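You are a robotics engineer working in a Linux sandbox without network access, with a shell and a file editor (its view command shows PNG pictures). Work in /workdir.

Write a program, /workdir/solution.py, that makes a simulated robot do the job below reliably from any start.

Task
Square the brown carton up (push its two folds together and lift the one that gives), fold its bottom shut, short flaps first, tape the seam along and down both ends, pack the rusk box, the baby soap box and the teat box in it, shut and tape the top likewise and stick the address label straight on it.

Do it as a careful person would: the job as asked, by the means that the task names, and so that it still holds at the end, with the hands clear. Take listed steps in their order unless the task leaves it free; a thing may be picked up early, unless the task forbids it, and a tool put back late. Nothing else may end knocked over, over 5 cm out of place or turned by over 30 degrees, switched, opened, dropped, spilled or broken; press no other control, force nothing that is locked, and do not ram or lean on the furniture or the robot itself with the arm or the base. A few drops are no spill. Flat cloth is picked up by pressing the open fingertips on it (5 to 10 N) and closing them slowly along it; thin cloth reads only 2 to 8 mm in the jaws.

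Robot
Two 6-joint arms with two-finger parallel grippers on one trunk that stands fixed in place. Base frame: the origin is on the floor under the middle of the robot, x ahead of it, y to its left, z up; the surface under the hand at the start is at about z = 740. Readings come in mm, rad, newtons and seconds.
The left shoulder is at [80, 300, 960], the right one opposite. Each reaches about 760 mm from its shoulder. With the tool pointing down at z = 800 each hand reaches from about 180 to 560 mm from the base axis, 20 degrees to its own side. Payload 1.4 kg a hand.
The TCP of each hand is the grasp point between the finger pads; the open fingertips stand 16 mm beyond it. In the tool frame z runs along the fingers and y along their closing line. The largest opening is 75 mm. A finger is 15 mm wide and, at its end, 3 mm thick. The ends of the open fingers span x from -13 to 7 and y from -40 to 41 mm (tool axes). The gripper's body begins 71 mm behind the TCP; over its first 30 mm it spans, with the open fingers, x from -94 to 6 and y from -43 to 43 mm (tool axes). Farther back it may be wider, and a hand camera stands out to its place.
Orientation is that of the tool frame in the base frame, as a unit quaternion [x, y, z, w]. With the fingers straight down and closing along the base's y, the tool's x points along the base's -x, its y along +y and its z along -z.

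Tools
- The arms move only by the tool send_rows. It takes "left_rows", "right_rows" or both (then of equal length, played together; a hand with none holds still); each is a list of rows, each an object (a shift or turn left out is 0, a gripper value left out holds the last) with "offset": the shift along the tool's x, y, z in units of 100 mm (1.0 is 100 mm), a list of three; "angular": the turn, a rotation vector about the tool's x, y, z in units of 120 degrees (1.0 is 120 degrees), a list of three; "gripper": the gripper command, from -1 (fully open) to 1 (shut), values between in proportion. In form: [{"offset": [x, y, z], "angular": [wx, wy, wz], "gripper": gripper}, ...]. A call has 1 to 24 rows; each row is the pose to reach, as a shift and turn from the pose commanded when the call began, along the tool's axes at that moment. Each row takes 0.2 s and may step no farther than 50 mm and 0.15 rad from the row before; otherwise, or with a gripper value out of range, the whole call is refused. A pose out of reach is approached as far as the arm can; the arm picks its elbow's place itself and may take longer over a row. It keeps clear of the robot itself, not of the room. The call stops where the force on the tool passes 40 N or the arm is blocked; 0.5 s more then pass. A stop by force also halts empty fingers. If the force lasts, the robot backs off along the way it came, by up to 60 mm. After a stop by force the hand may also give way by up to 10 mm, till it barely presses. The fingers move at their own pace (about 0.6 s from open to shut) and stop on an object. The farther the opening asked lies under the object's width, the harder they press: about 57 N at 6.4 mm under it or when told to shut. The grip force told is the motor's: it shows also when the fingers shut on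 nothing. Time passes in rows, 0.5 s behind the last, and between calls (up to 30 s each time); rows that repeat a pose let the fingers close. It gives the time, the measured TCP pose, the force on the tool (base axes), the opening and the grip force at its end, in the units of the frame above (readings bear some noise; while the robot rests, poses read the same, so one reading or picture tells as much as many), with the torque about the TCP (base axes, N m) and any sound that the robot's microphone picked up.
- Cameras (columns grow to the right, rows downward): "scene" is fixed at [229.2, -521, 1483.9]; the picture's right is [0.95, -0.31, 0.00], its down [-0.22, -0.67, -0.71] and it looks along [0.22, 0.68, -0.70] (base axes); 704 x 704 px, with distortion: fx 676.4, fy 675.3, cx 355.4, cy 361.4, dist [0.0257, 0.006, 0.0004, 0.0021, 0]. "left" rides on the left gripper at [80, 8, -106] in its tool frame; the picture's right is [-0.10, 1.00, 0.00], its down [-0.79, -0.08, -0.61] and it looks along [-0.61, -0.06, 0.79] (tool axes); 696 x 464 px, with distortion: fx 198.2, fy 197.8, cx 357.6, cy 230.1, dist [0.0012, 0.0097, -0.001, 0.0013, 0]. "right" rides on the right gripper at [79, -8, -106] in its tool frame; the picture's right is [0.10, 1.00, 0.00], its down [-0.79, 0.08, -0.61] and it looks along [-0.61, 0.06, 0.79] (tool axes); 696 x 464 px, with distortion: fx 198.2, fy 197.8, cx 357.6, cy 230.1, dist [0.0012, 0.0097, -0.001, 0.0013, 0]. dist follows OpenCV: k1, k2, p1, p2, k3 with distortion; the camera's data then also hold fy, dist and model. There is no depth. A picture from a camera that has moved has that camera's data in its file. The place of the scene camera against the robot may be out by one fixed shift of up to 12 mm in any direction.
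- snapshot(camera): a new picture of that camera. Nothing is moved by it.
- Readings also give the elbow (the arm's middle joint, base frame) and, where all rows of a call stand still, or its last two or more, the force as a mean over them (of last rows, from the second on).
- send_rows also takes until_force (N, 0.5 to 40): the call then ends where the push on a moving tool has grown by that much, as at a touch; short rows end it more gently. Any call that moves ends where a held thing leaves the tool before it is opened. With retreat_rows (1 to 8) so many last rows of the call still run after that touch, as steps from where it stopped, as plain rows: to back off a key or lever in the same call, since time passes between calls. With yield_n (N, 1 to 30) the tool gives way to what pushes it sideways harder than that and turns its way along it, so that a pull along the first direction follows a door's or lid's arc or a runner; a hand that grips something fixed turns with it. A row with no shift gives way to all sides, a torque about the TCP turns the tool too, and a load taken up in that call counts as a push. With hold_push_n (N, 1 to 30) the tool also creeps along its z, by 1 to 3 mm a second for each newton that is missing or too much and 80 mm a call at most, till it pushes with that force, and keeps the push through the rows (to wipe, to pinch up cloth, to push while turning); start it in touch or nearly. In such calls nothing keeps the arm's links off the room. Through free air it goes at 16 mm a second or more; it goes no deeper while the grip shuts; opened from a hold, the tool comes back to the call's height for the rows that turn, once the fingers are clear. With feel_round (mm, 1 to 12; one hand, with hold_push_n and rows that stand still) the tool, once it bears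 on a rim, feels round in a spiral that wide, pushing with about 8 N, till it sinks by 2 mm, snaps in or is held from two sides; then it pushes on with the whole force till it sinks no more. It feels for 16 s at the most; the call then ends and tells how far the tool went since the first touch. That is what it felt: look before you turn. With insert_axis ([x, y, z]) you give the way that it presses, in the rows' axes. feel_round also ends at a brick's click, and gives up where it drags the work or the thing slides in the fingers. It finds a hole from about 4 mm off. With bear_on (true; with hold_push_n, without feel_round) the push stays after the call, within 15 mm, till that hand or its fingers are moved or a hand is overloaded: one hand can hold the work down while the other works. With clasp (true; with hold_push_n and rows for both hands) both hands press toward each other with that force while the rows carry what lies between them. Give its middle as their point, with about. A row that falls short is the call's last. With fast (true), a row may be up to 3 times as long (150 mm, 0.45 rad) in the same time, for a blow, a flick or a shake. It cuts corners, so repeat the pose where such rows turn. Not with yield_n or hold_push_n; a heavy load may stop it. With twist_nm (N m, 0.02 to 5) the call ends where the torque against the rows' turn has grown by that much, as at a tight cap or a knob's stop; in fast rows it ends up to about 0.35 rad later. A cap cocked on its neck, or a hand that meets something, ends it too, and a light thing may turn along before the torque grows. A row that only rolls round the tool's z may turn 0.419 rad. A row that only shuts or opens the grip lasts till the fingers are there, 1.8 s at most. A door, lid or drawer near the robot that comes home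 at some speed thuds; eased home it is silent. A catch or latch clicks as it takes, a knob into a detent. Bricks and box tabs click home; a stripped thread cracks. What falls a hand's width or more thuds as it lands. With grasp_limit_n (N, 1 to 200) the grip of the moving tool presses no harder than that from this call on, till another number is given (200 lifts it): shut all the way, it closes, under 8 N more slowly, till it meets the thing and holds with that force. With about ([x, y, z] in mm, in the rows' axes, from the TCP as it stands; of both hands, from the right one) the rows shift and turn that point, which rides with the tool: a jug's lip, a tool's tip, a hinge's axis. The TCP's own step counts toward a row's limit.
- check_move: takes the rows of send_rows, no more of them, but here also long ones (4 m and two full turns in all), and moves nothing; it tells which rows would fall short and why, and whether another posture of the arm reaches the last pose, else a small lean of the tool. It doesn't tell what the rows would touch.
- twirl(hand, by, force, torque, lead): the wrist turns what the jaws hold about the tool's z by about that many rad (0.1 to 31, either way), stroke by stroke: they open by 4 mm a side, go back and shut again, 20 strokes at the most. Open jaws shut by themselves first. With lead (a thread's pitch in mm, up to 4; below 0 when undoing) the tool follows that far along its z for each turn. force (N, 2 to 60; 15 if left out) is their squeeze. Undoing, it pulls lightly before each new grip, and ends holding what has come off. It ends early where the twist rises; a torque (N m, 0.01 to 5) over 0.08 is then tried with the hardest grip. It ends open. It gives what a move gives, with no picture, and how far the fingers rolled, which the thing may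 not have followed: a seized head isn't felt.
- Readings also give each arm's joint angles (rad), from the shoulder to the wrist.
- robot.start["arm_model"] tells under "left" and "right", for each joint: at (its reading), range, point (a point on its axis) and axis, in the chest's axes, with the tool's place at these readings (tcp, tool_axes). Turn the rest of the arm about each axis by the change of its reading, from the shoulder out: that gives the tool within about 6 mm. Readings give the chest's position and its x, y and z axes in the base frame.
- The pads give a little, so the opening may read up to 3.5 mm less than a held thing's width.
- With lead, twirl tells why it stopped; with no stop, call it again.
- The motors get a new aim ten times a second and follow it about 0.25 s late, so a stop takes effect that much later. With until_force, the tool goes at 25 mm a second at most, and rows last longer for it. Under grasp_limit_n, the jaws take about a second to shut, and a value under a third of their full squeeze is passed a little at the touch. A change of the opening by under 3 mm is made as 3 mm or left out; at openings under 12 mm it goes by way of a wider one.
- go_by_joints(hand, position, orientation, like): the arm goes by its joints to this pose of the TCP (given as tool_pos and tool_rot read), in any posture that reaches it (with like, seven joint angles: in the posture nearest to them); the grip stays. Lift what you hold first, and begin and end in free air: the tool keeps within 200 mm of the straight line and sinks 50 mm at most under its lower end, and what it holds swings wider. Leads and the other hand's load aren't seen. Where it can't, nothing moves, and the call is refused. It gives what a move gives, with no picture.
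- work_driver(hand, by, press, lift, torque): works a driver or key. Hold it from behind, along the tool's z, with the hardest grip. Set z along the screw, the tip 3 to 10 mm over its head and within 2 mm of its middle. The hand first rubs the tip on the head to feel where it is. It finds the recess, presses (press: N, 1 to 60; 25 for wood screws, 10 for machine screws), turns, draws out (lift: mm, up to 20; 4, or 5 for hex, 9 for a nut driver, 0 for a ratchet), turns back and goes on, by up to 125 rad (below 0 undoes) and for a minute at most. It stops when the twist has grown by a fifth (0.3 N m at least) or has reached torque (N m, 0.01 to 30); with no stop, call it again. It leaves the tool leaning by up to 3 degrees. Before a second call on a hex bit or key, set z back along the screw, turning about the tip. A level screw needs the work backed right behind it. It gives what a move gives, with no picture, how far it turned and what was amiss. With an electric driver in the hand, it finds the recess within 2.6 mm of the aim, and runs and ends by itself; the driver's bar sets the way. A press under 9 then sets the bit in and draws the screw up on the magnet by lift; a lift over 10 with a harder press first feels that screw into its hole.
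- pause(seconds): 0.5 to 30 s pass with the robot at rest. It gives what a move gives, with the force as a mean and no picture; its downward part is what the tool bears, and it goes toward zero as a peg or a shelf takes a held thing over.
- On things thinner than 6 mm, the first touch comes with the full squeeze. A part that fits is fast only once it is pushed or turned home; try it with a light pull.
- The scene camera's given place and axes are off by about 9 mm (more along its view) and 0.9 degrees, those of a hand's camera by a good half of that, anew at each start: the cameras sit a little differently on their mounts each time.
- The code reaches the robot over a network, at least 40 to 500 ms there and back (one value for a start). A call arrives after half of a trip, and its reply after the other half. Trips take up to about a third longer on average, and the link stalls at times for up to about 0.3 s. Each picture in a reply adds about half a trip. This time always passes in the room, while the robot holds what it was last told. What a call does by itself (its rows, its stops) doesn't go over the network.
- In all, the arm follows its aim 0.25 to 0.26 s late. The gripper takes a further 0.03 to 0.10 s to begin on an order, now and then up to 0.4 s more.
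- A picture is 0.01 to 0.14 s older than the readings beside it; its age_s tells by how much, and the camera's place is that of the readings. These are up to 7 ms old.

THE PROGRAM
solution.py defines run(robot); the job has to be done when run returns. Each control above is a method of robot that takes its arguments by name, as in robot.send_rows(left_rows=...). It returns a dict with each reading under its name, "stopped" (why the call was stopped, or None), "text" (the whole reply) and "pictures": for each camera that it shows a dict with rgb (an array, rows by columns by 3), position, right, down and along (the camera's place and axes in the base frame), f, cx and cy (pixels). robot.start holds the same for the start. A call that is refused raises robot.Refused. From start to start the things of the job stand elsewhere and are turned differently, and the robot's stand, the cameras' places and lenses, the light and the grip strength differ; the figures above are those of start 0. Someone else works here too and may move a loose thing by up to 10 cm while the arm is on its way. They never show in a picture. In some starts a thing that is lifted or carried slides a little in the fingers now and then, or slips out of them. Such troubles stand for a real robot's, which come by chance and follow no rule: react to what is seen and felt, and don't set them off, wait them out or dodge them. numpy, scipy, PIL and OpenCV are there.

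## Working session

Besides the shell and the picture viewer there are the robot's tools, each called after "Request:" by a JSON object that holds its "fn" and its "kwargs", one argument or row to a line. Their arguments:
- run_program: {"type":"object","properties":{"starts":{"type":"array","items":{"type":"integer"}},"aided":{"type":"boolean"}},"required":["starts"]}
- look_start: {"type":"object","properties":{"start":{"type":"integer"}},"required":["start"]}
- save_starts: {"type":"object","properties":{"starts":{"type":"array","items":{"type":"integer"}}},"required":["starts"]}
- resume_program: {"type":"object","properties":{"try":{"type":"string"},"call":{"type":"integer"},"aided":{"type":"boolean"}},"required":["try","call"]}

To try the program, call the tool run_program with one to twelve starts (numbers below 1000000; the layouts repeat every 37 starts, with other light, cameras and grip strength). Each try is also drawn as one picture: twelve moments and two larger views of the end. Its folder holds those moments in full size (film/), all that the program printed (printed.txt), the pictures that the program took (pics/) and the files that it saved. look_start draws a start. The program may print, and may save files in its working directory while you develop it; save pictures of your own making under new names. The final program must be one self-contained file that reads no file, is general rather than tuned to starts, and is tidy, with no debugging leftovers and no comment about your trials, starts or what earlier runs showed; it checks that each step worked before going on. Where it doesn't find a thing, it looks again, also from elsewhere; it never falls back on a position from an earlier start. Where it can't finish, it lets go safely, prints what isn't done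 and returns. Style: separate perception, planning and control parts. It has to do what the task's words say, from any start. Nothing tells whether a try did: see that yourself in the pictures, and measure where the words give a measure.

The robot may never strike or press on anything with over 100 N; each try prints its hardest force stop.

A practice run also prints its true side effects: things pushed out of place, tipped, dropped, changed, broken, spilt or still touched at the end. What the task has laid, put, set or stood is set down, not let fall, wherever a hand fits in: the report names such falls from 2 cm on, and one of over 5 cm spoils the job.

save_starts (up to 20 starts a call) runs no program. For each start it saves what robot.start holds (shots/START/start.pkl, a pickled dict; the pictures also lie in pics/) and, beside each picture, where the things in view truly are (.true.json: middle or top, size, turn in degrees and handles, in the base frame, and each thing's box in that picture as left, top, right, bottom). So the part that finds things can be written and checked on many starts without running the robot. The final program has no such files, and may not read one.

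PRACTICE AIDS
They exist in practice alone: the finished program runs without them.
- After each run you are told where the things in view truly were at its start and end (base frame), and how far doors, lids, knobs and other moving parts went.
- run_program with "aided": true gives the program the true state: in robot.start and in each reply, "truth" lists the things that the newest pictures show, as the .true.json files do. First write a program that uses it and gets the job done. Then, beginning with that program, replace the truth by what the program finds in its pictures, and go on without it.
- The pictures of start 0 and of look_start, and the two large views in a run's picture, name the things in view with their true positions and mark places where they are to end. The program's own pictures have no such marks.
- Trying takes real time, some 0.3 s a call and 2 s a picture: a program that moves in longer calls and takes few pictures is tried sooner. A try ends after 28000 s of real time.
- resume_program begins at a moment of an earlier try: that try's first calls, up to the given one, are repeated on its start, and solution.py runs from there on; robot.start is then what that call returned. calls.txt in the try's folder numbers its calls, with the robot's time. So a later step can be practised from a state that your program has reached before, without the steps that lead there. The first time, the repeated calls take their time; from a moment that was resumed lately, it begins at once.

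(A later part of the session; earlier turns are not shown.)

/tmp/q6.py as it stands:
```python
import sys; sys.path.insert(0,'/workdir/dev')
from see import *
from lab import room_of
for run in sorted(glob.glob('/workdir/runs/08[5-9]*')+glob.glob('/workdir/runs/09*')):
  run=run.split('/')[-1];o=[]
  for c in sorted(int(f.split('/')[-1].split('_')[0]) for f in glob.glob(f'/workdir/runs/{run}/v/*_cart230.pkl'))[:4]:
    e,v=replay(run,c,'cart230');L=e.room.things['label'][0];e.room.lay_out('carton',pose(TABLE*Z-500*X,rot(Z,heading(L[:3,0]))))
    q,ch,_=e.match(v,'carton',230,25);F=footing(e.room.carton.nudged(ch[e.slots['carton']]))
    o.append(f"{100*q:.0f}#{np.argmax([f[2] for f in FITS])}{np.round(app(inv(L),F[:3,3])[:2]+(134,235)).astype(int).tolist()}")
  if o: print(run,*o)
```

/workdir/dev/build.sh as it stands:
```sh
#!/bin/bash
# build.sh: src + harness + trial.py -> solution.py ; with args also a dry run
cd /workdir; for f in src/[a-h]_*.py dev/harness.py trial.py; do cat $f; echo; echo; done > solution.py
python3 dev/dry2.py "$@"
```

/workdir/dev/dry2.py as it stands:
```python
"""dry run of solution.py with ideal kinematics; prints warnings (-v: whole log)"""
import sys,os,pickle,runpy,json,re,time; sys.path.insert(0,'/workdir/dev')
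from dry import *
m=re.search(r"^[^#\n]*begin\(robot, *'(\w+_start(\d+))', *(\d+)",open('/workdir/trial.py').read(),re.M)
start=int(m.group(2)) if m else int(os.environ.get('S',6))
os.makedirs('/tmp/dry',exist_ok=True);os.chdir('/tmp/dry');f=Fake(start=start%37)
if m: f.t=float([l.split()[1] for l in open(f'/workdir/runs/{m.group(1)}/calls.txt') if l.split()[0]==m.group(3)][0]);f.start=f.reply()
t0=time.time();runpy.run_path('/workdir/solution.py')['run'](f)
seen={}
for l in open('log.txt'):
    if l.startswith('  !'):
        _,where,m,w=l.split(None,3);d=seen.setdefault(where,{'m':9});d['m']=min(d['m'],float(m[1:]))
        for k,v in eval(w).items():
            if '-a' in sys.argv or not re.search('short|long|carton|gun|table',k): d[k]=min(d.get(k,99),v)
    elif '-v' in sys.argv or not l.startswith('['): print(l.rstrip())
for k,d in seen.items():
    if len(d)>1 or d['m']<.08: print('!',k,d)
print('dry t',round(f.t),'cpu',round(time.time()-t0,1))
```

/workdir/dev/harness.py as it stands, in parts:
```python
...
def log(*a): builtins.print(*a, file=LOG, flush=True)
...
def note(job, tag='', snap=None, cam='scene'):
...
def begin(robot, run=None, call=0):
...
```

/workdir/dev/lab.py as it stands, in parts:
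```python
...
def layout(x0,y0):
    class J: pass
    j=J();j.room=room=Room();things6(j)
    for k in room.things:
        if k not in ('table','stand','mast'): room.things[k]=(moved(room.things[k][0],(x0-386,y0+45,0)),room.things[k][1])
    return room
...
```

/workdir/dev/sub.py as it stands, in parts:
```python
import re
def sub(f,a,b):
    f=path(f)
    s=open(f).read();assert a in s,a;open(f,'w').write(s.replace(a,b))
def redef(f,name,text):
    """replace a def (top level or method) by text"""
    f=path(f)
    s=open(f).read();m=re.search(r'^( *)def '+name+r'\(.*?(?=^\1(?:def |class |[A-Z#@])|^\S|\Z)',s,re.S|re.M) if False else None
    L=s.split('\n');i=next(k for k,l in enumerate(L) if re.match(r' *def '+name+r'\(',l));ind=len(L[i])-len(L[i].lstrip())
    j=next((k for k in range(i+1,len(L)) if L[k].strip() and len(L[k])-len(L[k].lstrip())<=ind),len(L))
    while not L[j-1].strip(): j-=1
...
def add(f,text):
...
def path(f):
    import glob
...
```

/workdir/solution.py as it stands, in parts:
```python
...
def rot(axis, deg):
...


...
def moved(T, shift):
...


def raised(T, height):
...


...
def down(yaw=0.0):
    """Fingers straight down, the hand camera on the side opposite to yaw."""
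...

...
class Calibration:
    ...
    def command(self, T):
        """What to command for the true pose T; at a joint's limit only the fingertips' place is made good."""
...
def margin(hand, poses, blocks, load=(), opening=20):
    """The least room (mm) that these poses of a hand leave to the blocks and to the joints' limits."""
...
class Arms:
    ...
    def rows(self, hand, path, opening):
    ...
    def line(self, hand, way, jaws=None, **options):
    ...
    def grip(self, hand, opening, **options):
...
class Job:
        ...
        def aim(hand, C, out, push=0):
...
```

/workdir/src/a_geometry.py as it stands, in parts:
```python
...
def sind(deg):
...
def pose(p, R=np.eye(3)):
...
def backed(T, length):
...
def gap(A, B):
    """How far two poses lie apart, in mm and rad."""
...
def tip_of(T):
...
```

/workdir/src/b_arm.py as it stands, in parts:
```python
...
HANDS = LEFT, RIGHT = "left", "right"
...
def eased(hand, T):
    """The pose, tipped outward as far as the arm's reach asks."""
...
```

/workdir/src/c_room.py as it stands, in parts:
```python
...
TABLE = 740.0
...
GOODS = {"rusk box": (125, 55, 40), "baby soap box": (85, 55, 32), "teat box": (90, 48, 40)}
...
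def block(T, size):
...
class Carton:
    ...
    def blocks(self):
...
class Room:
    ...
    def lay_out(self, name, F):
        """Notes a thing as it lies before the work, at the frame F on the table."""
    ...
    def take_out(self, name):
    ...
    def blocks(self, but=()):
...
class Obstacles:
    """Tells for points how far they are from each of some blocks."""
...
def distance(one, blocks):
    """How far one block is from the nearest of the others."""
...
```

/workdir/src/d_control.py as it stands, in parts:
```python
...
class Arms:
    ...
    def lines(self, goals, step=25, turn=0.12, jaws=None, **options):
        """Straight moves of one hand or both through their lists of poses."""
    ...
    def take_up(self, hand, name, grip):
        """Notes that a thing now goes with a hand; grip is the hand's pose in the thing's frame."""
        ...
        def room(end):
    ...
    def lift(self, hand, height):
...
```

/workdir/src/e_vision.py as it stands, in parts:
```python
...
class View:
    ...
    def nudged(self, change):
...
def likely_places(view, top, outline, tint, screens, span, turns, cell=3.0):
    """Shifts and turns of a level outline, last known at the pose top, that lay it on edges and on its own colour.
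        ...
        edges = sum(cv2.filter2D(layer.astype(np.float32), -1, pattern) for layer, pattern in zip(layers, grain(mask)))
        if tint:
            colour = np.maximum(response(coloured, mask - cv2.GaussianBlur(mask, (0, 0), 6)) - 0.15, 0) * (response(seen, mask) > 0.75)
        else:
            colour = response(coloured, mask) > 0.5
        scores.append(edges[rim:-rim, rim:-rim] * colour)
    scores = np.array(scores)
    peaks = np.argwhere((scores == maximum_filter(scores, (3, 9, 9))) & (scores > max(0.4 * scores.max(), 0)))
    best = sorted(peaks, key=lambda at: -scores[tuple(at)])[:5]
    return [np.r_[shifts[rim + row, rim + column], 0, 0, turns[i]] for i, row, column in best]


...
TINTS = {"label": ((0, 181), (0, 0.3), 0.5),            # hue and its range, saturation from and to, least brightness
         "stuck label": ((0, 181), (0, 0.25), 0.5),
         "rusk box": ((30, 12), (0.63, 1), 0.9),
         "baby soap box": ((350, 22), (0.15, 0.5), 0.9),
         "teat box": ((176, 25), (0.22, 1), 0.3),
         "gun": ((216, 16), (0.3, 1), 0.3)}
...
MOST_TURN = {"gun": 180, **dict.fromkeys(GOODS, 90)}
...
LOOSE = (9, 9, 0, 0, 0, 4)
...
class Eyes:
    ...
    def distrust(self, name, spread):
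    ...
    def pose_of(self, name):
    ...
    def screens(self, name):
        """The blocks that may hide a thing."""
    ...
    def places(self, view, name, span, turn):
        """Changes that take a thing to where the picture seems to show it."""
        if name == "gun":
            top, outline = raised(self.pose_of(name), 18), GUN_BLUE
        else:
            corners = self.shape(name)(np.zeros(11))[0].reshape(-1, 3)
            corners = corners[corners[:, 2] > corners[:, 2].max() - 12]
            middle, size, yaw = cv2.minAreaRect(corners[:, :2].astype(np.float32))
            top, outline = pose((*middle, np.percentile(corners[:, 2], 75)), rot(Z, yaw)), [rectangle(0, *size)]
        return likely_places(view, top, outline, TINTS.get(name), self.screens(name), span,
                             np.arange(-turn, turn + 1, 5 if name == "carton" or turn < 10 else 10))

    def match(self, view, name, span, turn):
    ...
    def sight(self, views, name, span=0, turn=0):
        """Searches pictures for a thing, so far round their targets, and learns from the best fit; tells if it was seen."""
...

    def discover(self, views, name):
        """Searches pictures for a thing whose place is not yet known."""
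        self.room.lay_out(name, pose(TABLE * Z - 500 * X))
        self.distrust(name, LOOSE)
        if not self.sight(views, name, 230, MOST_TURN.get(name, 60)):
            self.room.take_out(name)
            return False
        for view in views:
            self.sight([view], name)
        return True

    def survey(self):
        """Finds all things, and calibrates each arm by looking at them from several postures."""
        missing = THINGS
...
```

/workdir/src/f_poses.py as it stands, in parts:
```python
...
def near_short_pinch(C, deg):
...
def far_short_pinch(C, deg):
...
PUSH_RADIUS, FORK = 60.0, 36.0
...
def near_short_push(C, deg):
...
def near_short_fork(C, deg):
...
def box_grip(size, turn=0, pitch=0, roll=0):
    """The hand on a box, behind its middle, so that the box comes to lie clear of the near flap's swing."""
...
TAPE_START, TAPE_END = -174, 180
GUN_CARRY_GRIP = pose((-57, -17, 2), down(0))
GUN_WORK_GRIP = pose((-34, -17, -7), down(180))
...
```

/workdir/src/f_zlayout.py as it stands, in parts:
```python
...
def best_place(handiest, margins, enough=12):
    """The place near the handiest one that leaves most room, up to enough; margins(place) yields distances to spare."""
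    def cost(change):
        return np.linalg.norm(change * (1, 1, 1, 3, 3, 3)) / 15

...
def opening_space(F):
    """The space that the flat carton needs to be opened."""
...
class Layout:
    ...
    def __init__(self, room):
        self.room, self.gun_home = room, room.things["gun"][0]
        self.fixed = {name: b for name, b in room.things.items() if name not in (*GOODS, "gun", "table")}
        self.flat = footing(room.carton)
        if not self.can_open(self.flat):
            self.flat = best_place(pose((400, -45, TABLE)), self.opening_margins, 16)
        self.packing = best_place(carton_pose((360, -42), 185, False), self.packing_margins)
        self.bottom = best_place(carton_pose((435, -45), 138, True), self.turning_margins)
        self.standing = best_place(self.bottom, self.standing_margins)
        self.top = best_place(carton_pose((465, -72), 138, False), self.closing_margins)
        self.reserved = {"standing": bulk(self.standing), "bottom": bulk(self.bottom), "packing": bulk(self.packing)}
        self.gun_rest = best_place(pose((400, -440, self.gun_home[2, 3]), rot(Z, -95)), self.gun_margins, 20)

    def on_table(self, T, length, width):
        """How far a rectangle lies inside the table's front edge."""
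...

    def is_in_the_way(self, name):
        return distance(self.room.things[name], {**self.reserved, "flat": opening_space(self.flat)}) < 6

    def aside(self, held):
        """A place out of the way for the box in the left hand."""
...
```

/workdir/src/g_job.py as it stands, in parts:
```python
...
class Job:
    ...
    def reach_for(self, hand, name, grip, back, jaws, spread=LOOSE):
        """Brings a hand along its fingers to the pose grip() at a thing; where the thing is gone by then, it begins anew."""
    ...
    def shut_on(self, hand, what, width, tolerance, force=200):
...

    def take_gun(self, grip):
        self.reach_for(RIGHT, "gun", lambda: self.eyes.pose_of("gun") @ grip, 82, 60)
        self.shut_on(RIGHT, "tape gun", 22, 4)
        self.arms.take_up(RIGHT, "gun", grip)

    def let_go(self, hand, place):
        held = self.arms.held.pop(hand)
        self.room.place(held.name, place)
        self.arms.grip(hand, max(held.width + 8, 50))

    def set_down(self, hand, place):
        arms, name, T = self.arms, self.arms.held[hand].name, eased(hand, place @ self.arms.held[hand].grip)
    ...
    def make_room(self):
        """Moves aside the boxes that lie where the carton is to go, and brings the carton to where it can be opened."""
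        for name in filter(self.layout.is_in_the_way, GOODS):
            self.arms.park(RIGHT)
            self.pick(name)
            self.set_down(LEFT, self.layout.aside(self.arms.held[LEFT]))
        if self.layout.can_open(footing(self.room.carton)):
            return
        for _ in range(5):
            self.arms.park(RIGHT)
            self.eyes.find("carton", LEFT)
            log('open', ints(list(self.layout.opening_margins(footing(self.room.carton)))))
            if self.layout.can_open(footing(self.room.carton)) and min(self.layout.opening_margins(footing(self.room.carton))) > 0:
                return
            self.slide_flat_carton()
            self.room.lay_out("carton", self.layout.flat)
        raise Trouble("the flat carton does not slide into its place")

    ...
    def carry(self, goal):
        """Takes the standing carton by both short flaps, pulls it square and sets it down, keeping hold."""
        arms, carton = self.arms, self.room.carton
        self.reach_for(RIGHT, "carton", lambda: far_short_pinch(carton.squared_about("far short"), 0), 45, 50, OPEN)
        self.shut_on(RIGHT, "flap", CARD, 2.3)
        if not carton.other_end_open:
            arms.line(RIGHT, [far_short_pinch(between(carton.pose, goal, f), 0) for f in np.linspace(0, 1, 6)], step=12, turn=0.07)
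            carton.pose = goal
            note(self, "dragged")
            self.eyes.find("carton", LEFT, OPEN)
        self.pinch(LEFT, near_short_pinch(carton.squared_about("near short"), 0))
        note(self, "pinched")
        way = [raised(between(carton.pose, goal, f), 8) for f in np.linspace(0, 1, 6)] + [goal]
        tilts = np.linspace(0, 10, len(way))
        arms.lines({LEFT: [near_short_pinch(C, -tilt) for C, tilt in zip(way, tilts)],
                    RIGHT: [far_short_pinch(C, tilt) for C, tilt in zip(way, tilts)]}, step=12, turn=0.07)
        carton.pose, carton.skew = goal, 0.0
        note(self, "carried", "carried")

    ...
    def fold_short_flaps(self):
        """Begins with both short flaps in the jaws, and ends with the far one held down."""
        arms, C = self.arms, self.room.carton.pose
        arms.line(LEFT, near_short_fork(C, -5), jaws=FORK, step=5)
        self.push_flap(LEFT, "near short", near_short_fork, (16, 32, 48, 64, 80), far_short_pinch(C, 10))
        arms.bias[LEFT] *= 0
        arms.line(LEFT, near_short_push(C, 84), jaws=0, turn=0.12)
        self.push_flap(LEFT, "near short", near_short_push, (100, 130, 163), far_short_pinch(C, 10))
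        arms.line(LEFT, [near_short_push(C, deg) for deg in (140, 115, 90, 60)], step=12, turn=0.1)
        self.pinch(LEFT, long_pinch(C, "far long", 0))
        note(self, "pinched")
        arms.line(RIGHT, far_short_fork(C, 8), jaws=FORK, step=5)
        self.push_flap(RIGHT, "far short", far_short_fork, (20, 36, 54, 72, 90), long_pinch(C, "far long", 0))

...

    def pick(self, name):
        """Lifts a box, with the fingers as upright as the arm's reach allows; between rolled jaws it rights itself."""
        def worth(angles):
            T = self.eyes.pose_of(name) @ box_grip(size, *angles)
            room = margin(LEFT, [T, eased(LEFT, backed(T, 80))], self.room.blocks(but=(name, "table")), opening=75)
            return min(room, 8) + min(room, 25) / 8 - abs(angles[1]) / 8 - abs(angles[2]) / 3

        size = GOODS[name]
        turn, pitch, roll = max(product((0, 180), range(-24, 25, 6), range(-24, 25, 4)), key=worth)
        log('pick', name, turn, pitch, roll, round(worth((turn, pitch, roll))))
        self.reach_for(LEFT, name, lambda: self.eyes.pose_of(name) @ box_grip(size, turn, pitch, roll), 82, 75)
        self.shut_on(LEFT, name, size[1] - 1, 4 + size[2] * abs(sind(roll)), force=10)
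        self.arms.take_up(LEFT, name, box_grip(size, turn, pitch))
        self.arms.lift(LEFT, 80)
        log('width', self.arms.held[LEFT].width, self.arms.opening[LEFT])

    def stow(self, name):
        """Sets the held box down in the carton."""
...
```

```bash
cd /workdir && sed -i "s/L=e.room.things\['label'\]\[0\];/L=e.room.things.get('label',pickle.load(open(sorted(glob.glob(f'\/workdir\/runs\/{run}\/state_*.pkl'),key=os.path.getmtime)[0],'rb'))['things'].get('label'))[0];o+=['nolabel']*('label' not in e.room.things and not o);/" /tmp/q6.py && sed -i "s/sorted(glob.glob(f'\/workdir\/runs\/{run}\/state_\*.pkl'),key=os.path.getmtime)\[0\]/min(glob.glob(f'\/workdir\/runs\/{run}\/state_*.pkl'),key=lambda f:int(f.split('_')[-1][:-4]))/" /tmp/q6.py && python3 /tmp/q6.py | tr -d ' ' | sed 's/\]/] /g'
```

```text
085_start10nolabel7#2[199,492] 29#2[2,-35] 30#1[-4,-30] 12#2[-52,-306] 
085_start11nolabel11#1[192,499] 28#1[9,-3] 36#1[6,-4] 13#3[-41,-311] 
085_start168#3[149,502] 31#1[5,0] 26#2[-2,7] 6#1[179,-309] 
085_start20nolabel9#2[194,494] 28#1[6,-4] 34#1[-6,4] 8#1[122,-305] 
085_start3nolabel8#1[204,498] 31#1[-1,-32] 25#1[-8,-38] 5#4[151,-403] 
085_start30nolabel5#3[277,515] 30#1[2,-5] 26#2[5,-7] 10#1[202,-319] 
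085_start4nolabel17#1[-46,366] 30#2[8,-3] 35#1[7,4] 13#5[99,-369] 
085_start6nolabel10#4[312,497] 30#1[5,1] 29#2[-1,0] 10#2[132,-312] 
086_start108#2[147,495] 32#1[-3,-31] 29#1[0,-22] 13#5[11,-162] 
086_start1114#3[146,493] 30#1[4,-3] 28#1[0,9] 17#3[5,-140] Traceback (most recent call last):
  File "/tmp/q6.py", line 7, in <module>
    e,v=replay(run,c,'cart230');L=e.room.things.get('label',pickle.load(open(min(glob.glob(f'/workdir/runs/{run}/state_*.pkl'),key=lambda f:int(f.split('_')[-1][:-4])),'rb'))['things'].get('label'))[0];o+=['nolabel']*('label' not in e.room.things and not o);e.room.lay_out('carton',pose(TABLE*Z-500*X,rot(Z,heading(L[:3,0]))))
                                                                             ~~~^^^^^^^^^^^^^^^^^^^^^^^^^^^^^^^^^^^^^^^^^^^^^^^^^^^^^^^^^^^^^^^^^^^^^^^^^^^^^^^^^^^^^^^
ValueError: min() iterable argument is empty
```

```bash
cd /workdir && sed -i "s/08\[5-9\]/088/" /tmp/q6.py && python3 /tmp/q6.py 2>&1 | sed 's/, /,/g' | cut -c1-150
```

```text
088_start1 22#1[-54,502] 19#3[-44,369] 26#2[2,0] 12#2[65,9]
088_start15 15#1[-57,491] 15#1[-51,373] 24#5[2,-2] 16#3[68,8]
088_start20 24#4[-51,517] 31#1[3,-2] 29#1[-1,13] 13#5[-46,-154]
088_start3 8#2[201,556] 35#1[-4,-33] 31#1[10,-38] 16#2[3,-176]
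088_start33 15#1[-65,496] 20#1[-58,374] 31#1[4,-1] 42#2[3,3]
088_start5 26#1[-50,373] 31#1[4,-2] 35#1[-3,6] 26#2[-47,-364]
090_start1 23#1[-55,502] 19#1[-50,372] 26#5[2,0] 14#4[64,10]
090_start15 19#1[-55,501] 17#1[-51,373] 24#4[2,-1] 15#3[68,7]
090_start18 19#2[-50,501] 20#1[-48,375] 24#4[2,0] 16#3[64,8]
090_start33 13#1[-65,496] 19#1[-57,375] 31#1[4,-1] 42#1[2,3]
```

```bash
cd /workdir && python3 - <<'E'
import sys,re; sys.path.insert(0,'/workdir/dev')
from sub import *
sub('e','''key=lambda at: -scores[tuple(at)])[:5]''','''key=lambda at: -scores[tuple(at)])''')
sub('e','''        return likely_places(view, top, outline, TINTS.get(name), self.screens(name), span,
                             np.arange(-turn, turn + 1, 5 if name == "carton" or turn < 10 else 10))
''','''        turns = np.arange(-turn, turn + 1, 5 if name == "carton" or turn < 10 else 10)
        leaps = likely_places(view, top, outline, TINTS.get(name), self.screens(name), span, turns)
        if name == "carton" and self.room.carton.skew > 80:
            others = np.array([self.pose_of(other)[:3, 3] for other in TINTS if other in self.room.things])
            return [leap for leap in leaps if Obstacles({name: block(nudged(top, leap), (*size, 200))})(others).min() > 0][:9]
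        return leaps[:5]
''')
redef('e','discover','''    def discover(self, views, name):
        """Searches pictures for a thing whose place is not yet known; the flat carton lies along the table, as the label does."""
        if name == "carton" and "label" not in self.room.things:
            return False
        self.room.lay_out(name, pose(TABLE * Z - 500 * X, self.pose_of("label")[:3, :3] if name == "carton" else np.eye(3)))
        self.distrust(name, LOOSE)
        if not self.sight(views, name, 230, {**MOST_TURN, "label": 60, "carton": 25}[name]):
            self.room.take_out(name)
            return False
        for view in views:
            self.sight([view], name)
        return True
''')
E
python3 /tmp/q6.py 2>&1 | sed 's/, /,/g' | cut -c1-150; grep -E '^@1[0-9] ' runs/090_start33/log.txt | cut -c1-100
```

```text
088_start1 14#4[-247,485] 0#0[-686,-453] 26#1[2,0] 12#2[65,9]
088_start15 7#2[-240,483] 6#1[303,320] 24#2[2,-2] 16#3[68,8]
088_start20 9#3[146,558] 31#1[3,-2] 29#8[9,10] 13#5[-46,-154]
088_start3 8#2[201,556] 35#1[-4,-33] 31#1[10,-38] 16#1[3,-176]
088_start33 5#2[-250,486] 0#0[-782,-461] 31#1[4,-1] 42#2[3,3]
088_start5 9#2[95,524] 31#1[4,-2] 35#1[-3,6] 11#4[6,-141]
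090_start1 13#3[-246,485] 4#1[260,312] 26#1[2,0] 14#4[64,10]
090_start15 5#2[-242,483] 6#1[301,313] 24#1[2,-1] 15#3[68,7]
090_start18 5#2[-182,505] 8#1[307,291] 24#1[2,0] 16#3[64,8]
090_start33 7#2[-247,487] 0#0[-786,-455] 31#1[4,-1] 42#1[2,3]
@14 survey r rusk [0,44,59,14,16] [5,10,0]-2 
@14 survey r baby [0,52,45,0,0] [-1,5,0]0 
@14 survey r teat [10,47,0,0,0] [-1,4,0]-0 
@14 survey r labe [15,62,58,19,10] [-4,7,0]1 
@14 survey r gun [0,0,0,42,47] [-2,5,0]0 
@14 survey r cart [16,18,22,16,3] NO 
```

```bash
cd /workdir && python3 - <<'E'
import cv2
a=cv2.imread('runs/090_start18/v/136.png');b=cv2.imread('runs/090_start18/v/14.png')
cv2.imwrite('m.png',cv2.hconcat([a[:400,100:600],b[:400,100:600]]))
E
```

```text
--
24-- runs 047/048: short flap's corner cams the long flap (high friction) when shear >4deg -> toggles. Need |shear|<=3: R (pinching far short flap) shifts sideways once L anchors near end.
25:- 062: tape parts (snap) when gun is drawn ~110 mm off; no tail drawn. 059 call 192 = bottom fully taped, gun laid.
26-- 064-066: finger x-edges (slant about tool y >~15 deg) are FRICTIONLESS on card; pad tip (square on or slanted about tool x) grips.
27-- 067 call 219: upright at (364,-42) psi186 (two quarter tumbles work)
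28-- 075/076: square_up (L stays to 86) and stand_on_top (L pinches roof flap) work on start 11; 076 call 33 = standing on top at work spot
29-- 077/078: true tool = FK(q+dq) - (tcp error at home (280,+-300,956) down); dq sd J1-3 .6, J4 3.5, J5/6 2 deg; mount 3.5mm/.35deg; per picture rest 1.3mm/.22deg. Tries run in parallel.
```

View /workdir/m.png

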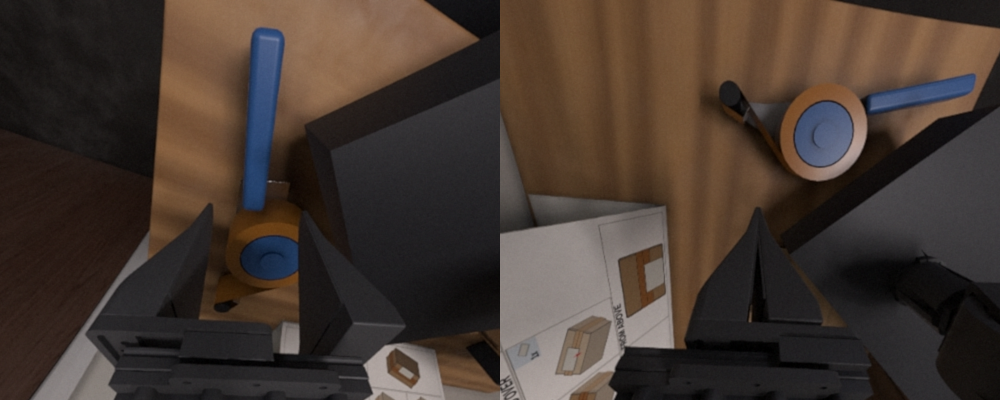

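```bash
cd /workdir && cat > trial.py <<'E'
def trial(robot):
    job = begin(robot, '090_start18', 137); a = job.arms; G = job.eyes.pose_of('gun')
    a.line(RIGHT, raised(a.aim[RIGHT], 40))
    def ok(T):
        r = a.robot.check_move(right_rows=a.rows(RIGHT, [a.calibration[RIGHT].command(U) for U in (raised(T, 120), T)], None))
        m = re.search(r'short by ([\d.]+) mm', r['text'])
        return m[1] if m else 'ok'
    for jaws in (60, 38):
      a.grip(RIGHT, jaws)
      for x, z in ((-57, 2), (-72, -7)):
        Ts = [G @ pose((x, -17, z), rot(X, p) @ down(0)) for p in (0, 5, 10, 15, 20, 25)] + [moved(G, -Y * d) @ pose((x, -17, z), down(0)) for d in (10, 20, 30, 40)]
        log(jaws, x, [(ok(T), round(margin(RIGHT, [raised(T, h) for h in (0, 20, 40, 60)], {'s': job.room.things['stand']}, opening=jaws))) for T in Ts])
E
for f in src/[a-h]_*.py dev/harness.py trial.py; do cat $f; echo; echo; done > solution.py
```

```text
(no output)
```

Request:
{"fn": "resume_program", "kwargs": {
  "try": "090_start18",
  "call": 137
}}

```text
start 18: the program ran to its end; ended at 376 s after 43 calls; force stops 0; side effects: none; picture: runs/091_start18/film.png
truly, at the start (base frame, mm): brown carton middle [312.0, -163.0, 742.0], turned -135.0 degrees; rusk box middle [396.0, 64.0, 760.0], turned -121.0 degrees; brown carton inside top [280.0, -132.0, 818.0], turned -135.0 degrees; baby soap box middle [467.0, -15.0, 756.0], turned -135.0 degrees; teat box middle [553.0, 100.0, 760.0], turned 162.0 degrees; address label middle [573.0, -92.0, 815.0], turned -135.0 degrees; brown carton left wall middle [337.0, -139.0, 748.0], turned to 2.0 degrees (shut 90.0, open 0.0); brown carton left bottom flap middle [277.0, -79.0, 748.0], turned to 0.0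 degrees (shut 90.0, open 0.0); brown carton front bottom flap middle [249.0, -101.0, 742.0], turned to 0.0 degrees (shut 90.0, open 0.0); brown carton left top flap middle [397.0, -199.0, 748.0], turned to 0.0 degrees (shut 90.0, open 0.0); brown carton front top flap middle [375.0, -226.0, 742.0], turned to 0.0 degrees (shut 90.0, open 0.0); brown carton back wall middle [206.0, -269.0, 751.0], turned to 178.0 degrees (shut 90.0, open 0.0); brown carton back bottom flap middle [143.0, -207.0, 751.0], turned to 0.0 degrees (shut 90.0, open 0.0); brown carton back top flap middle [269.0, -332.0, 751.0], turned to 0.0 degrees (shut 90.0, open 0.0); label feeder middle [591.0, -110.0, 777.0], turned -135.0 degrees; carton leaflet middle [492.0, -481.0, 873.0], turned -134.0 degrees
truly, at the end (base frame, mm): brown carton middle [301.0, -147.0, 866.0], turned -58.0 degrees; rusk box middle [573.0, 250.0, 760.0], turned -130.0 degrees; brown carton inside top [365.0, -106.0, 911.0], turned -58.0 degrees; baby soap box middle [451.0, 171.0, 756.0], turned -145.0 degrees; teat box middle [553.0, 100.0, 760.0], turned 162.0 degrees; address label middle [573.0, -92.0, 815.0], turned -135.0 degrees; brown carton back bottom flap middle [442.0, -87.0, 955.0], turned to 0.4 degrees (shut 90.0, open 0.0); brown carton left bottom flap middle [312.0, -23.0, 951.0], turned to 0.0 degrees (shut 90.0, open 0.0); blue tape gun middle [7.0, -496.0, 769.0], turned -29.0 degrees; brown carton back wall middle [442.0, -87.0, 866.0], turned to 99.7 degrees (shut 90.0, open 0.0); brown carton front bottom flap middle [301.0, -147.0, 955.0], turned to 0.0 degrees (shut 90.0, open 0.0); brown carton right bottom flap middle [431.0, -212.0, 951.0], turned to -0.0 degrees (shut 90.0, open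 0.0); brown carton left wall middle [312.0, -23.0, 866.0], turned to 80.3 degrees (shut 90.0, open 0.0); brown carton right wall middle [431.0, -212.0, 866.0], turned to 80.3 degrees (shut 90.0, open 0.0); brown carton back top flap middle [442.0, -87.0, 778.0], turned to 0.5 degrees (shut 90.0, open 0.0); brown carton left top flap middle [312.0, -23.0, 782.0], turned to 0.0 degrees (shut 90.0, open 0.0)
truly, parts that move: brown carton left wall turns from 90 (shut) to 0 (open) degrees: 2 at the start, 2 to 135 on the way, 80.3 at the end; brown carton left bottom flap turns from 90 (shut) to 0 (open) degrees: 0 at the start, 0 to 0 on the way, 0 at the end; brown carton front bottom flap turns from 90 (shut) to 0 (open) degrees: 0 at the start, 0 to 0 on the way, 0 at the end; brown carton left top flap turns from 90 (shut) to 0 (open) degrees: 0 at the start, 0 to 0 on the way, 0 at the end; brown carton front top flap turns from 90 (shut) to 0 (open) degrees: 0 at the start, 0 to 0.9 on the way, 0.9 at the end; brown carton back wall turns from 90 (shut) to 0 (open) degrees: 178 at the start, 45 to 178 on the way, 99.7 at the end; brown carton back bottom flap turns from 90 (shut) to 0 (open) degrees: 0 at the start, -1.3 to 0.4 on the way, 0.4 at the end; brown carton back top flap turns from 90 (shut) to 0 (open) degrees: 0 at the start, 0 to 0.5 on the way, 0.5 at the end
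```

```bash
cd /workdir && cat runs/091*/log.txt
```

```text
60 -57 [('70.0', -1), ('63.0', 4), ('90.0', 8), ('86.0', 13), ('ok', 16), ('ok', 16), ('42.0', 9), ('ok', 19), ('ok', 29), ('ok', 39)]
60 -72 [('107.0', -8), ('104.0', -4), ('102.0', 1), ('98.0', 6), ('93.0', 9), ('89.0', 9), ('69.0', 2), ('42.0', 12), ('ok', 22), ('ok', 32)]
38 -57 [('43.0', 3), ('23.0', 9), ('ok', 15), ('ok', 21), ('ok', 25), ('ok', 25), ('ok', 13), ('ok', 23), ('ok', 33), ('ok', 43)]
38 -72 [('70.0', -4), ('60.0', 1), ('33.0', 7), ('ok', 13), ('ok', 18), ('ok', 17), ('43.0', 6), ('ok', 16), ('ok', 26), ('ok', 36)]
```

```bash
cd /workdir && echo 'def trial(robot): stages(begin(robot))' > trial.py && python3 - <<'E'
import sys,re; sys.path.insert(0,'/workdir/dev')
from sub import *
sub('g','self.arms.grip(hand, max(held.width + 8, 50))','self.arms.grip(hand, max(self.arms.opening[hand] + 8, GUN_JAWS))')
sub('f','''GUN_CARRY_GRIP = pose(''','''GUN_JAWS = 46
GUN_CARRY_GRIP = pose(''')
redef('g','take_gun','''    def take_gun(self, grip):
        """Grips the tape gun; close to the robot's stand the hand leans away from it, and the gun rights itself in the jaws."""
        def leaning_grip():
            poses = [self.eyes.pose_of("gun") @ pose(grip[:3, 3], rot(X, roll) @ grip[:3, :3]) for roll in range(0, 22, 3)]
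            return max(poses, key=lambda T: min(self.layout.room_by_stand(T), 17))

        T = self.reach_for(RIGHT, "gun", leaning_grip, 82, GUN_JAWS)
        self.shut_on(RIGHT, "tape gun", 22, 4 + 26 * abs(T[2, 1]))
        log('gun roll', round(T[2, 1], 2), self.arms.opening[RIGHT])
        self.arms.take_up(RIGHT, "gun", grip)
''')
redef('g','pick','''    def pick(self, name):
        """Lifts a box, with the fingers as upright as the arm's reach allows; tells whether they are upright."""
        def worth(angles):
            T = self.eyes.pose_of(name) @ box_grip(size, *angles)
            room = margin(LEFT, [T, eased(LEFT, backed(T, 80))], self.room.blocks(but=(name, "table")), opening=75)
            return min(room, 8) + min(room, 25) / 8 - abs(angles[1]) / 8 - abs(angles[2]) / 3

        size = GOODS[name]
        turn, pitch, roll = max(product((0, 180), range(-24, 25, 6), range(-24, 25, 4)), key=worth)
        grip = box_grip(size, turn, pitch, roll)
        log('pick', name, turn, pitch, roll, round(worth((turn, pitch, roll))))
        self.reach_for(LEFT, name, lambda: self.eyes.pose_of(name) @ grip, 82, 75)
        self.shut_on(LEFT, name, size[1] - 1, 4 + size[2] * abs(sind(roll)), force=10)
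        self.arms.take_up(LEFT, name, grip)
        self.arms.lift(LEFT, 80)
        return abs(pitch) <= 6 and abs(roll) <= 4
''')
sub('g','''        self.pick(name)
        self.stow(name)''','''        if not self.pick(name):
            self.set_down(LEFT, self.layout.aside(self.arms.held[LEFT], for_upright_hand=True))
            self.pick(name)
        self.stow(name)''')
redef('fz','aside','''    def aside(self, held, for_upright_hand=False):
        """A place out of the way for the box in the left hand."""
        def margins(T):
            yield self.on_table(T, *size[:2]) + 35
            yield distance(block(T, size), {**things, **kept_free})
            hand = eased(LEFT, T @ held.grip)
            yield margin(LEFT, [hand, eased(LEFT, raised(hand, 55))], things, opening=70) + 15
            yield 40 - abs((hand - T @ held.grip)[2, :2]) @ (30, 120)
            if for_upright_hand:
                yield max(margin(LEFT, [T @ box_grip(size, turn)], things) for turn in (0, 180))

        size, things = GOODS[held.name], self.room.blocks(but=("table",))
        kept_free = {} if for_upright_hand else {**self.reserved, "flat": opening_space(self.flat)}
        handiest = (480, 200) if for_upright_hand else (600, 260)
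        return best_place(pose((*handiest, held.origin[2, 3]), held.origin[:3, :3]), margins, 35)
''')
sub('fz','change * (1, 1, 1, 3, 3, 3)) / 15','change * (1, 1, 1, 3, 3, 3)) / 30')
sub('fz','''        self.room, self.gun_home = room, room.things["gun"][0]''','''        self.room, self.gun_found = room, room.things["gun"][0]''')
sub('fz','''        self.gun_rest = best_place(pose((400, -440, self.gun_home[2, 3]), rot(Z, -95)), self.gun_margins, 20)
''','''        self.gun_rest = best_place(pose((400, -440, self.gun_found[2, 3]), rot(Z, -95)), self.gun_margins, 20)
        self.gun_home = best_place(self.gun_found, self.home_margins, 18)
''')
sub('fz','''    def is_in_the_way(self, name):''','''    def room_by_stand(self, T):
        return margin(RIGHT, [raised(T, height) for height in (0, 20, 40, 60)], {"stand": self.fixed["stand"]}, opening=GUN_JAWS)

    def home_margins(self, G):
        shift, turn = gap(G, self.gun_found)
        yield 50 - max(shift, 130 * turn)
        yield self.room_by_stand(G @ GUN_CARRY_GRIP)

    def is_in_the_way(self, name):''')
sub('g','''        carton.pose, carton.skew = goal, 0.0
''','''        lag = sum(tip_of(arms.read[hand]) - tip_of(arms.aim[hand]) for hand in HANDS) * (0.5, 0.5, 0)
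        carton.pose, carton.skew = moved(goal, lag), 0.0
        arms.lines({LEFT: near_short_pinch(carton.pose, -10), RIGHT: far_short_pinch(carton.pose, 10)})
''')
E
grep -h -E 'carried' runs/088_start{3,5,20}/log.txt | cut -c1-150;  grep -h -E 'near short (80|100)' runs/088_start{3,5,20}/log.txt | cut -c1-150;for s in 18 33; do echo "#### $s"; S=$s dev/build.sh 2>&1 | grep -v -E '^(lowered|hub|table|==|width|open|! (let_go|shut_on|take_l|roll_|stick|tape_seam|stow|carry))' | cut -c1-220; done
```

```text
[263] carried Le[-3,4,0]F[1,-1,-1] Re[-3,2,2]F[2,0,-3] lb=-8 lw=90 rb=9 d[-6,2,0] 0.0deg t90
[729] carried Le[-4,4,1]F[2,-1,-4] Re[-4,0,0]F[2,0,-2] bb=90 fb=90 lb=90 lt=9 lw=88 rb=90 rt=-9 d[-6,0,0] -2.0deg t90
[266] carried Le[-2,2,0]F[1,0,-1] lb=-9 lw=89 rb=9 d[-4,1,0] 1.0deg t90
[761] carried Le[-3,2,0]F[1,-1,-2] Re[-4,2,0]F[2,-1,-2] bb=90 fb=90 lb=90 lt=8 lw=88 rb=90 rt=-9 d[-6,0,1] -1.0deg t90
[261] carried Le[-3,2,1]F[1,-1,-2] lb=-9 lw=89 rb=9 d[-6,2,0] 0.0deg t90
[687] carried Le[-4,3,0]F[2,-1,-2] Re[-3,1,1]F[2,0,-3] fb=90 lb=90 lt=8 lw=88 rb=90 rt=-8 d[-8,5,1] -2.0deg t90
[272] near short 80 miss 2 Le[-6,3,1]F[4,-2,-5] lb=81 lw=90 rb=10 d[-1,2,0] 0.0deg t90
[278] near short 100 miss 2 Le[8,-11,7]F[-1,2,-3] lb=99 lw=90 rb=10 d[-2,4,0] 0.0deg t90
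[739] near short 80 miss 4 Le[-3,6,1]F[3,-3,-6] bb=90 fb=90 lb=90 lt=9 lw=88 rb=90 rt=82 d[-4,1,0] -1.0deg t90
[745] near short 100 miss 3 Le[8,-13,8]F[0,2,-4] Re[-4,1,-1]F[1,0,0] bb=90 fb=90 lb=90 lt=10 lw=88 rb=90 rt=98 d[-4,1,0] -1.0deg t90
[277] near short 80 miss 3 Le[-6,2,1]F[4,-2,-5] lb=81 lw=89 rb=10 d[1,1,0] 1.0deg t90
[283] near short 100 miss 3 Le[9,-13,7]F[-1,2,-3] lb=99 lw=90 rb=10 d[0,1,0] 1.0deg t90
[773] near short 80 miss 1 Le[-3,7,-1]F[2,-3,-3] bb=90 fb=90 lb=90 lt=10 lw=88 rb=90 rt=84 d[-2,1,0] -1.0deg t90
[779] near short 100 miss 3 Le[10,-13,7]F[-1,3,-2] bb=90 fb=90 lb=90 lt=10 lw=88 rb=90 rt=100 d[-2,1,0] -1.0deg t90
[271] near short 80 miss 2 Le[-5,-1,1]F[3,-1,-4] Re[3,-2,1]F[-1,1,0] lb=77 lw=89 rb=10 d[1,2,0] 0.0deg t90
[276] near short 100 miss 3 Le[7,-10,5]F[-1,2,-1] lb=98 lw=90 rb=10 d[0,3,0] 0.0deg t90
[697] near short 80 miss 2 Le[-1,7,1]F[2,-3,-4] bb=90 fb=90 lb=90 lt=9 lw=88 rb=90 rt=81 d[-4,5,0] -2.0deg t90
[704] near short 100 miss 2 Le[9,-12,7]F[-1,2,-2] bb=90 fb=90 lb=90 lt=10 lw=88 rb=90 rt=99 d[-4,5,0] -2.0deg t90
#### 18
place open [370,-30] 180 [32,19,22,31]
place pack [360,-42] 185 [85,27]
place turn [420,-150] 123 [158,12,11,19,32,61,14]
place stan [390,-120] 123 [13,20]
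place clos [390,-102] 123 [103,11,7,12,17,48]
place gun_ [280,-440] 45 [296,20,24]
place home [28,-521] 147 [35,20]
pick rusk box 0 0 0 11
place marg [600,245] 64 [89,54,37,36]
pick baby soap box 0 0 0 10
place marg [480,215] 60 [35,37,38,40]
gun roll 0.05 0.0
gun roll 0.0 0.0
pick rusk box 0 6 0 10
pick baby soap box 180 0 0 11
pick teat box 180 -12 0 9
place marg [480,185] 342 [42,112,93,40,74]
pick teat box 180 0 0 11
gun roll 0.0 0.0
gun roll 0.0 0.0
! set_down:1594 {'m': 0.19, 'l:rusk box': -5, 'l:baby soap box': -5, 'l:teat box': -1}
! set_down:1591 {'m': 0.36, 'r:other arm': -14}
dry t 1003 cpu 68.7
#### 33
place open [430,-75] 170 [18,35,66,45]
place pack [375,-72] 185 [17,82]
place turn [435,-60] 138 [12,46,28,41,18,52,25]
place stan [435,-60] 138 [40,14]
place clos [435,-87] 128 [28,17,16,17,23,61]
place gun_ [355,-410] 75 [160,20,65]
place home [113,-592] 147 [50,79]
pick rusk box 180 0 0 11
place marg [570,170] 49 [36,46,35,36]
pick baby soap box 0 0 20 4
place marg [705,155] 57 [138,30,21,21]
gun roll 0.0 0.0
gun roll 0.0 0.0
pick rusk box 180 -6 0 10
pick baby soap box 180 -24 -24 -13
place marg [540,140] 42 [38,58,53,40,38]
pick baby soap box 180 -6 0 10
pick teat box 180 -12 -20 0
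place marg [525,125] 33 [35,67,74,40,38]
pick teat box 180 0 0 11
gun roll 0.0 0.0
gun roll 0.0 0.0
! set_down:1594 {'m': 0.14, 'l:rusk box': -5, 'l:baby soap box': -3, 'l:teat box': 1}
! reach_for:1561 {'m': -0.01, 'l:baby soap box': 5}
dry t 1023 cpu 51.7
```

```bash
cd /workdir && python3 - <<'E'
import sys,re; sys.path.insert(0,'/workdir/dev')
from sub import *
sub('g','''        lag = sum(tip_of(arms.read[hand]) - tip_of(arms.aim[hand]) for hand in HANDS) * (0.5, 0.5, 0)
        carton.pose, carton.skew = moved(goal, lag), 0.0
        arms.lines({LEFT: near_short_pinch(carton.pose, -10), RIGHT: far_short_pinch(carton.pose, 10)})
''','''        carton.pose, carton.skew = goal, 0.0
''')
sub('g','''        arms.line(LEFT, near_short_push(C, 84), jaws=0, turn=0.12)
''','''        arms.line(LEFT, moved(near_short_fork(C, 82), -C[:3, 0] * FORK / 3), step=5)
        arms.line(LEFT, near_short_push(C, 84), jaws=0, turn=0.12)
        note(self, "shut")
''')
sub('fz','''            hand = eased(LEFT, T @ held.grip)
            yield margin(LEFT, [hand, eased(LEFT, raised(hand, 55))], things, opening=70) + 15
            yield 40 - abs((hand - T @ held.grip)[2, :2]) @ (30, 120)
''','''            yield margin(LEFT, [T @ held.grip, eased(LEFT, raised(T @ held.grip, 55))], things, opening=70)
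''')
sub('fz','held.origin[:3, :3]), margins, 35)','held.origin[:3, :3]), margins, 25)')
sub('fz','*size[:2]) + 35','*size[:2]) + 25')
E
for s in 1 33; do echo "#### $s"; S=$s dev/build.sh 2>&1 | grep -v -E '^(lowered|hub|table|==|width|open|gun roll|place [^m]|! (let_go|shut_on|take_l|roll_|stick|tape_seam|stow|carry))' | cut -c1-220; done
```

```text
#### 1
pick rusk box 0 0 0 11
place marg [495,200] 58 [43,27,26]
pick baby soap box 0 0 0 10
place marg [600,275] 65 [64,11,18]
pick rusk box 0 0 0 11
pick baby soap box 0 0 0 10
pick teat box 0 6 0 8
! set_down:1592 {'m': 0.15, 'l:rusk box': -5, 'l:baby soap box': -5}
! set_down:1589 {'m': 0.36, 'r:other arm': -14}
dry t 999 cpu 85.4
#### 33
pick rusk box 180 0 0 11
place marg [555,155] 49 [26,45,28]
pick baby soap box 0 0 20 4
place marg [675,185] 62 [83,24,5]
pick rusk box 180 -6 0 10
pick baby soap box 0 12 20 1
place marg [540,140] 52 [25,52,31,25]
pick baby soap box 0 0 0 11
pick teat box 180 -12 -20 0
place marg [540,140] 33 [25,86,72,34]
pick teat box 180 0 0 11
! set_down:1590 {'m': 0.16, 'l:worktop': 4}
! set_down:1592 {'m': 0.16, 'l:rusk box': -5, 'l:worktop': -6, 'l:baby soap box': -2, 'l:teat box': 1}
! reach_for:1559 {'m': 0.14, 'l:baby soap box': 5, 'l:worktop': 3}
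dry t 1031 cpu 50.6
```

```bash
cd /workdir && wc -l src/* && cat dev/build.sh && cat trial.py 2>/dev/null || cat dev/trial.py; ls dev; ls runs | tail -8
```

```text
   149 src/a_geometry.py
   157 src/b_arm.py
   223 src/c_room.py
   184 src/d_control.py
   433 src/e_vision.py
   252 src/f_poses.py
   122 src/f_zlayout.py
   536 src/g_job.py
    26 src/h_run.py
  2082 total
#!/bin/bash
# build.sh: src + harness + trial.py -> solution.py ; with args also a dry run
cd /workdir; for f in src/[a-h]_*.py dev/harness.py trial.py; do cat $f; echo; echo; done > solution.py
python3 dev/dry2.py "$@"
def trial(robot): stages(begin(robot))
__pycache__
bot.py
build.sh
cq.py
dry.py
dry2.py
gq.py
grips.py
harness.py
kin.py
lab.py
last.sh
lay.py
lib.py
logs.sh
mont.py
see.py
steps.py
sub.py
top.py
vis.py
world.py
088_start33
088_start5
089_start15
090_start1
090_start15
090_start18
090_start33
091_start18
```

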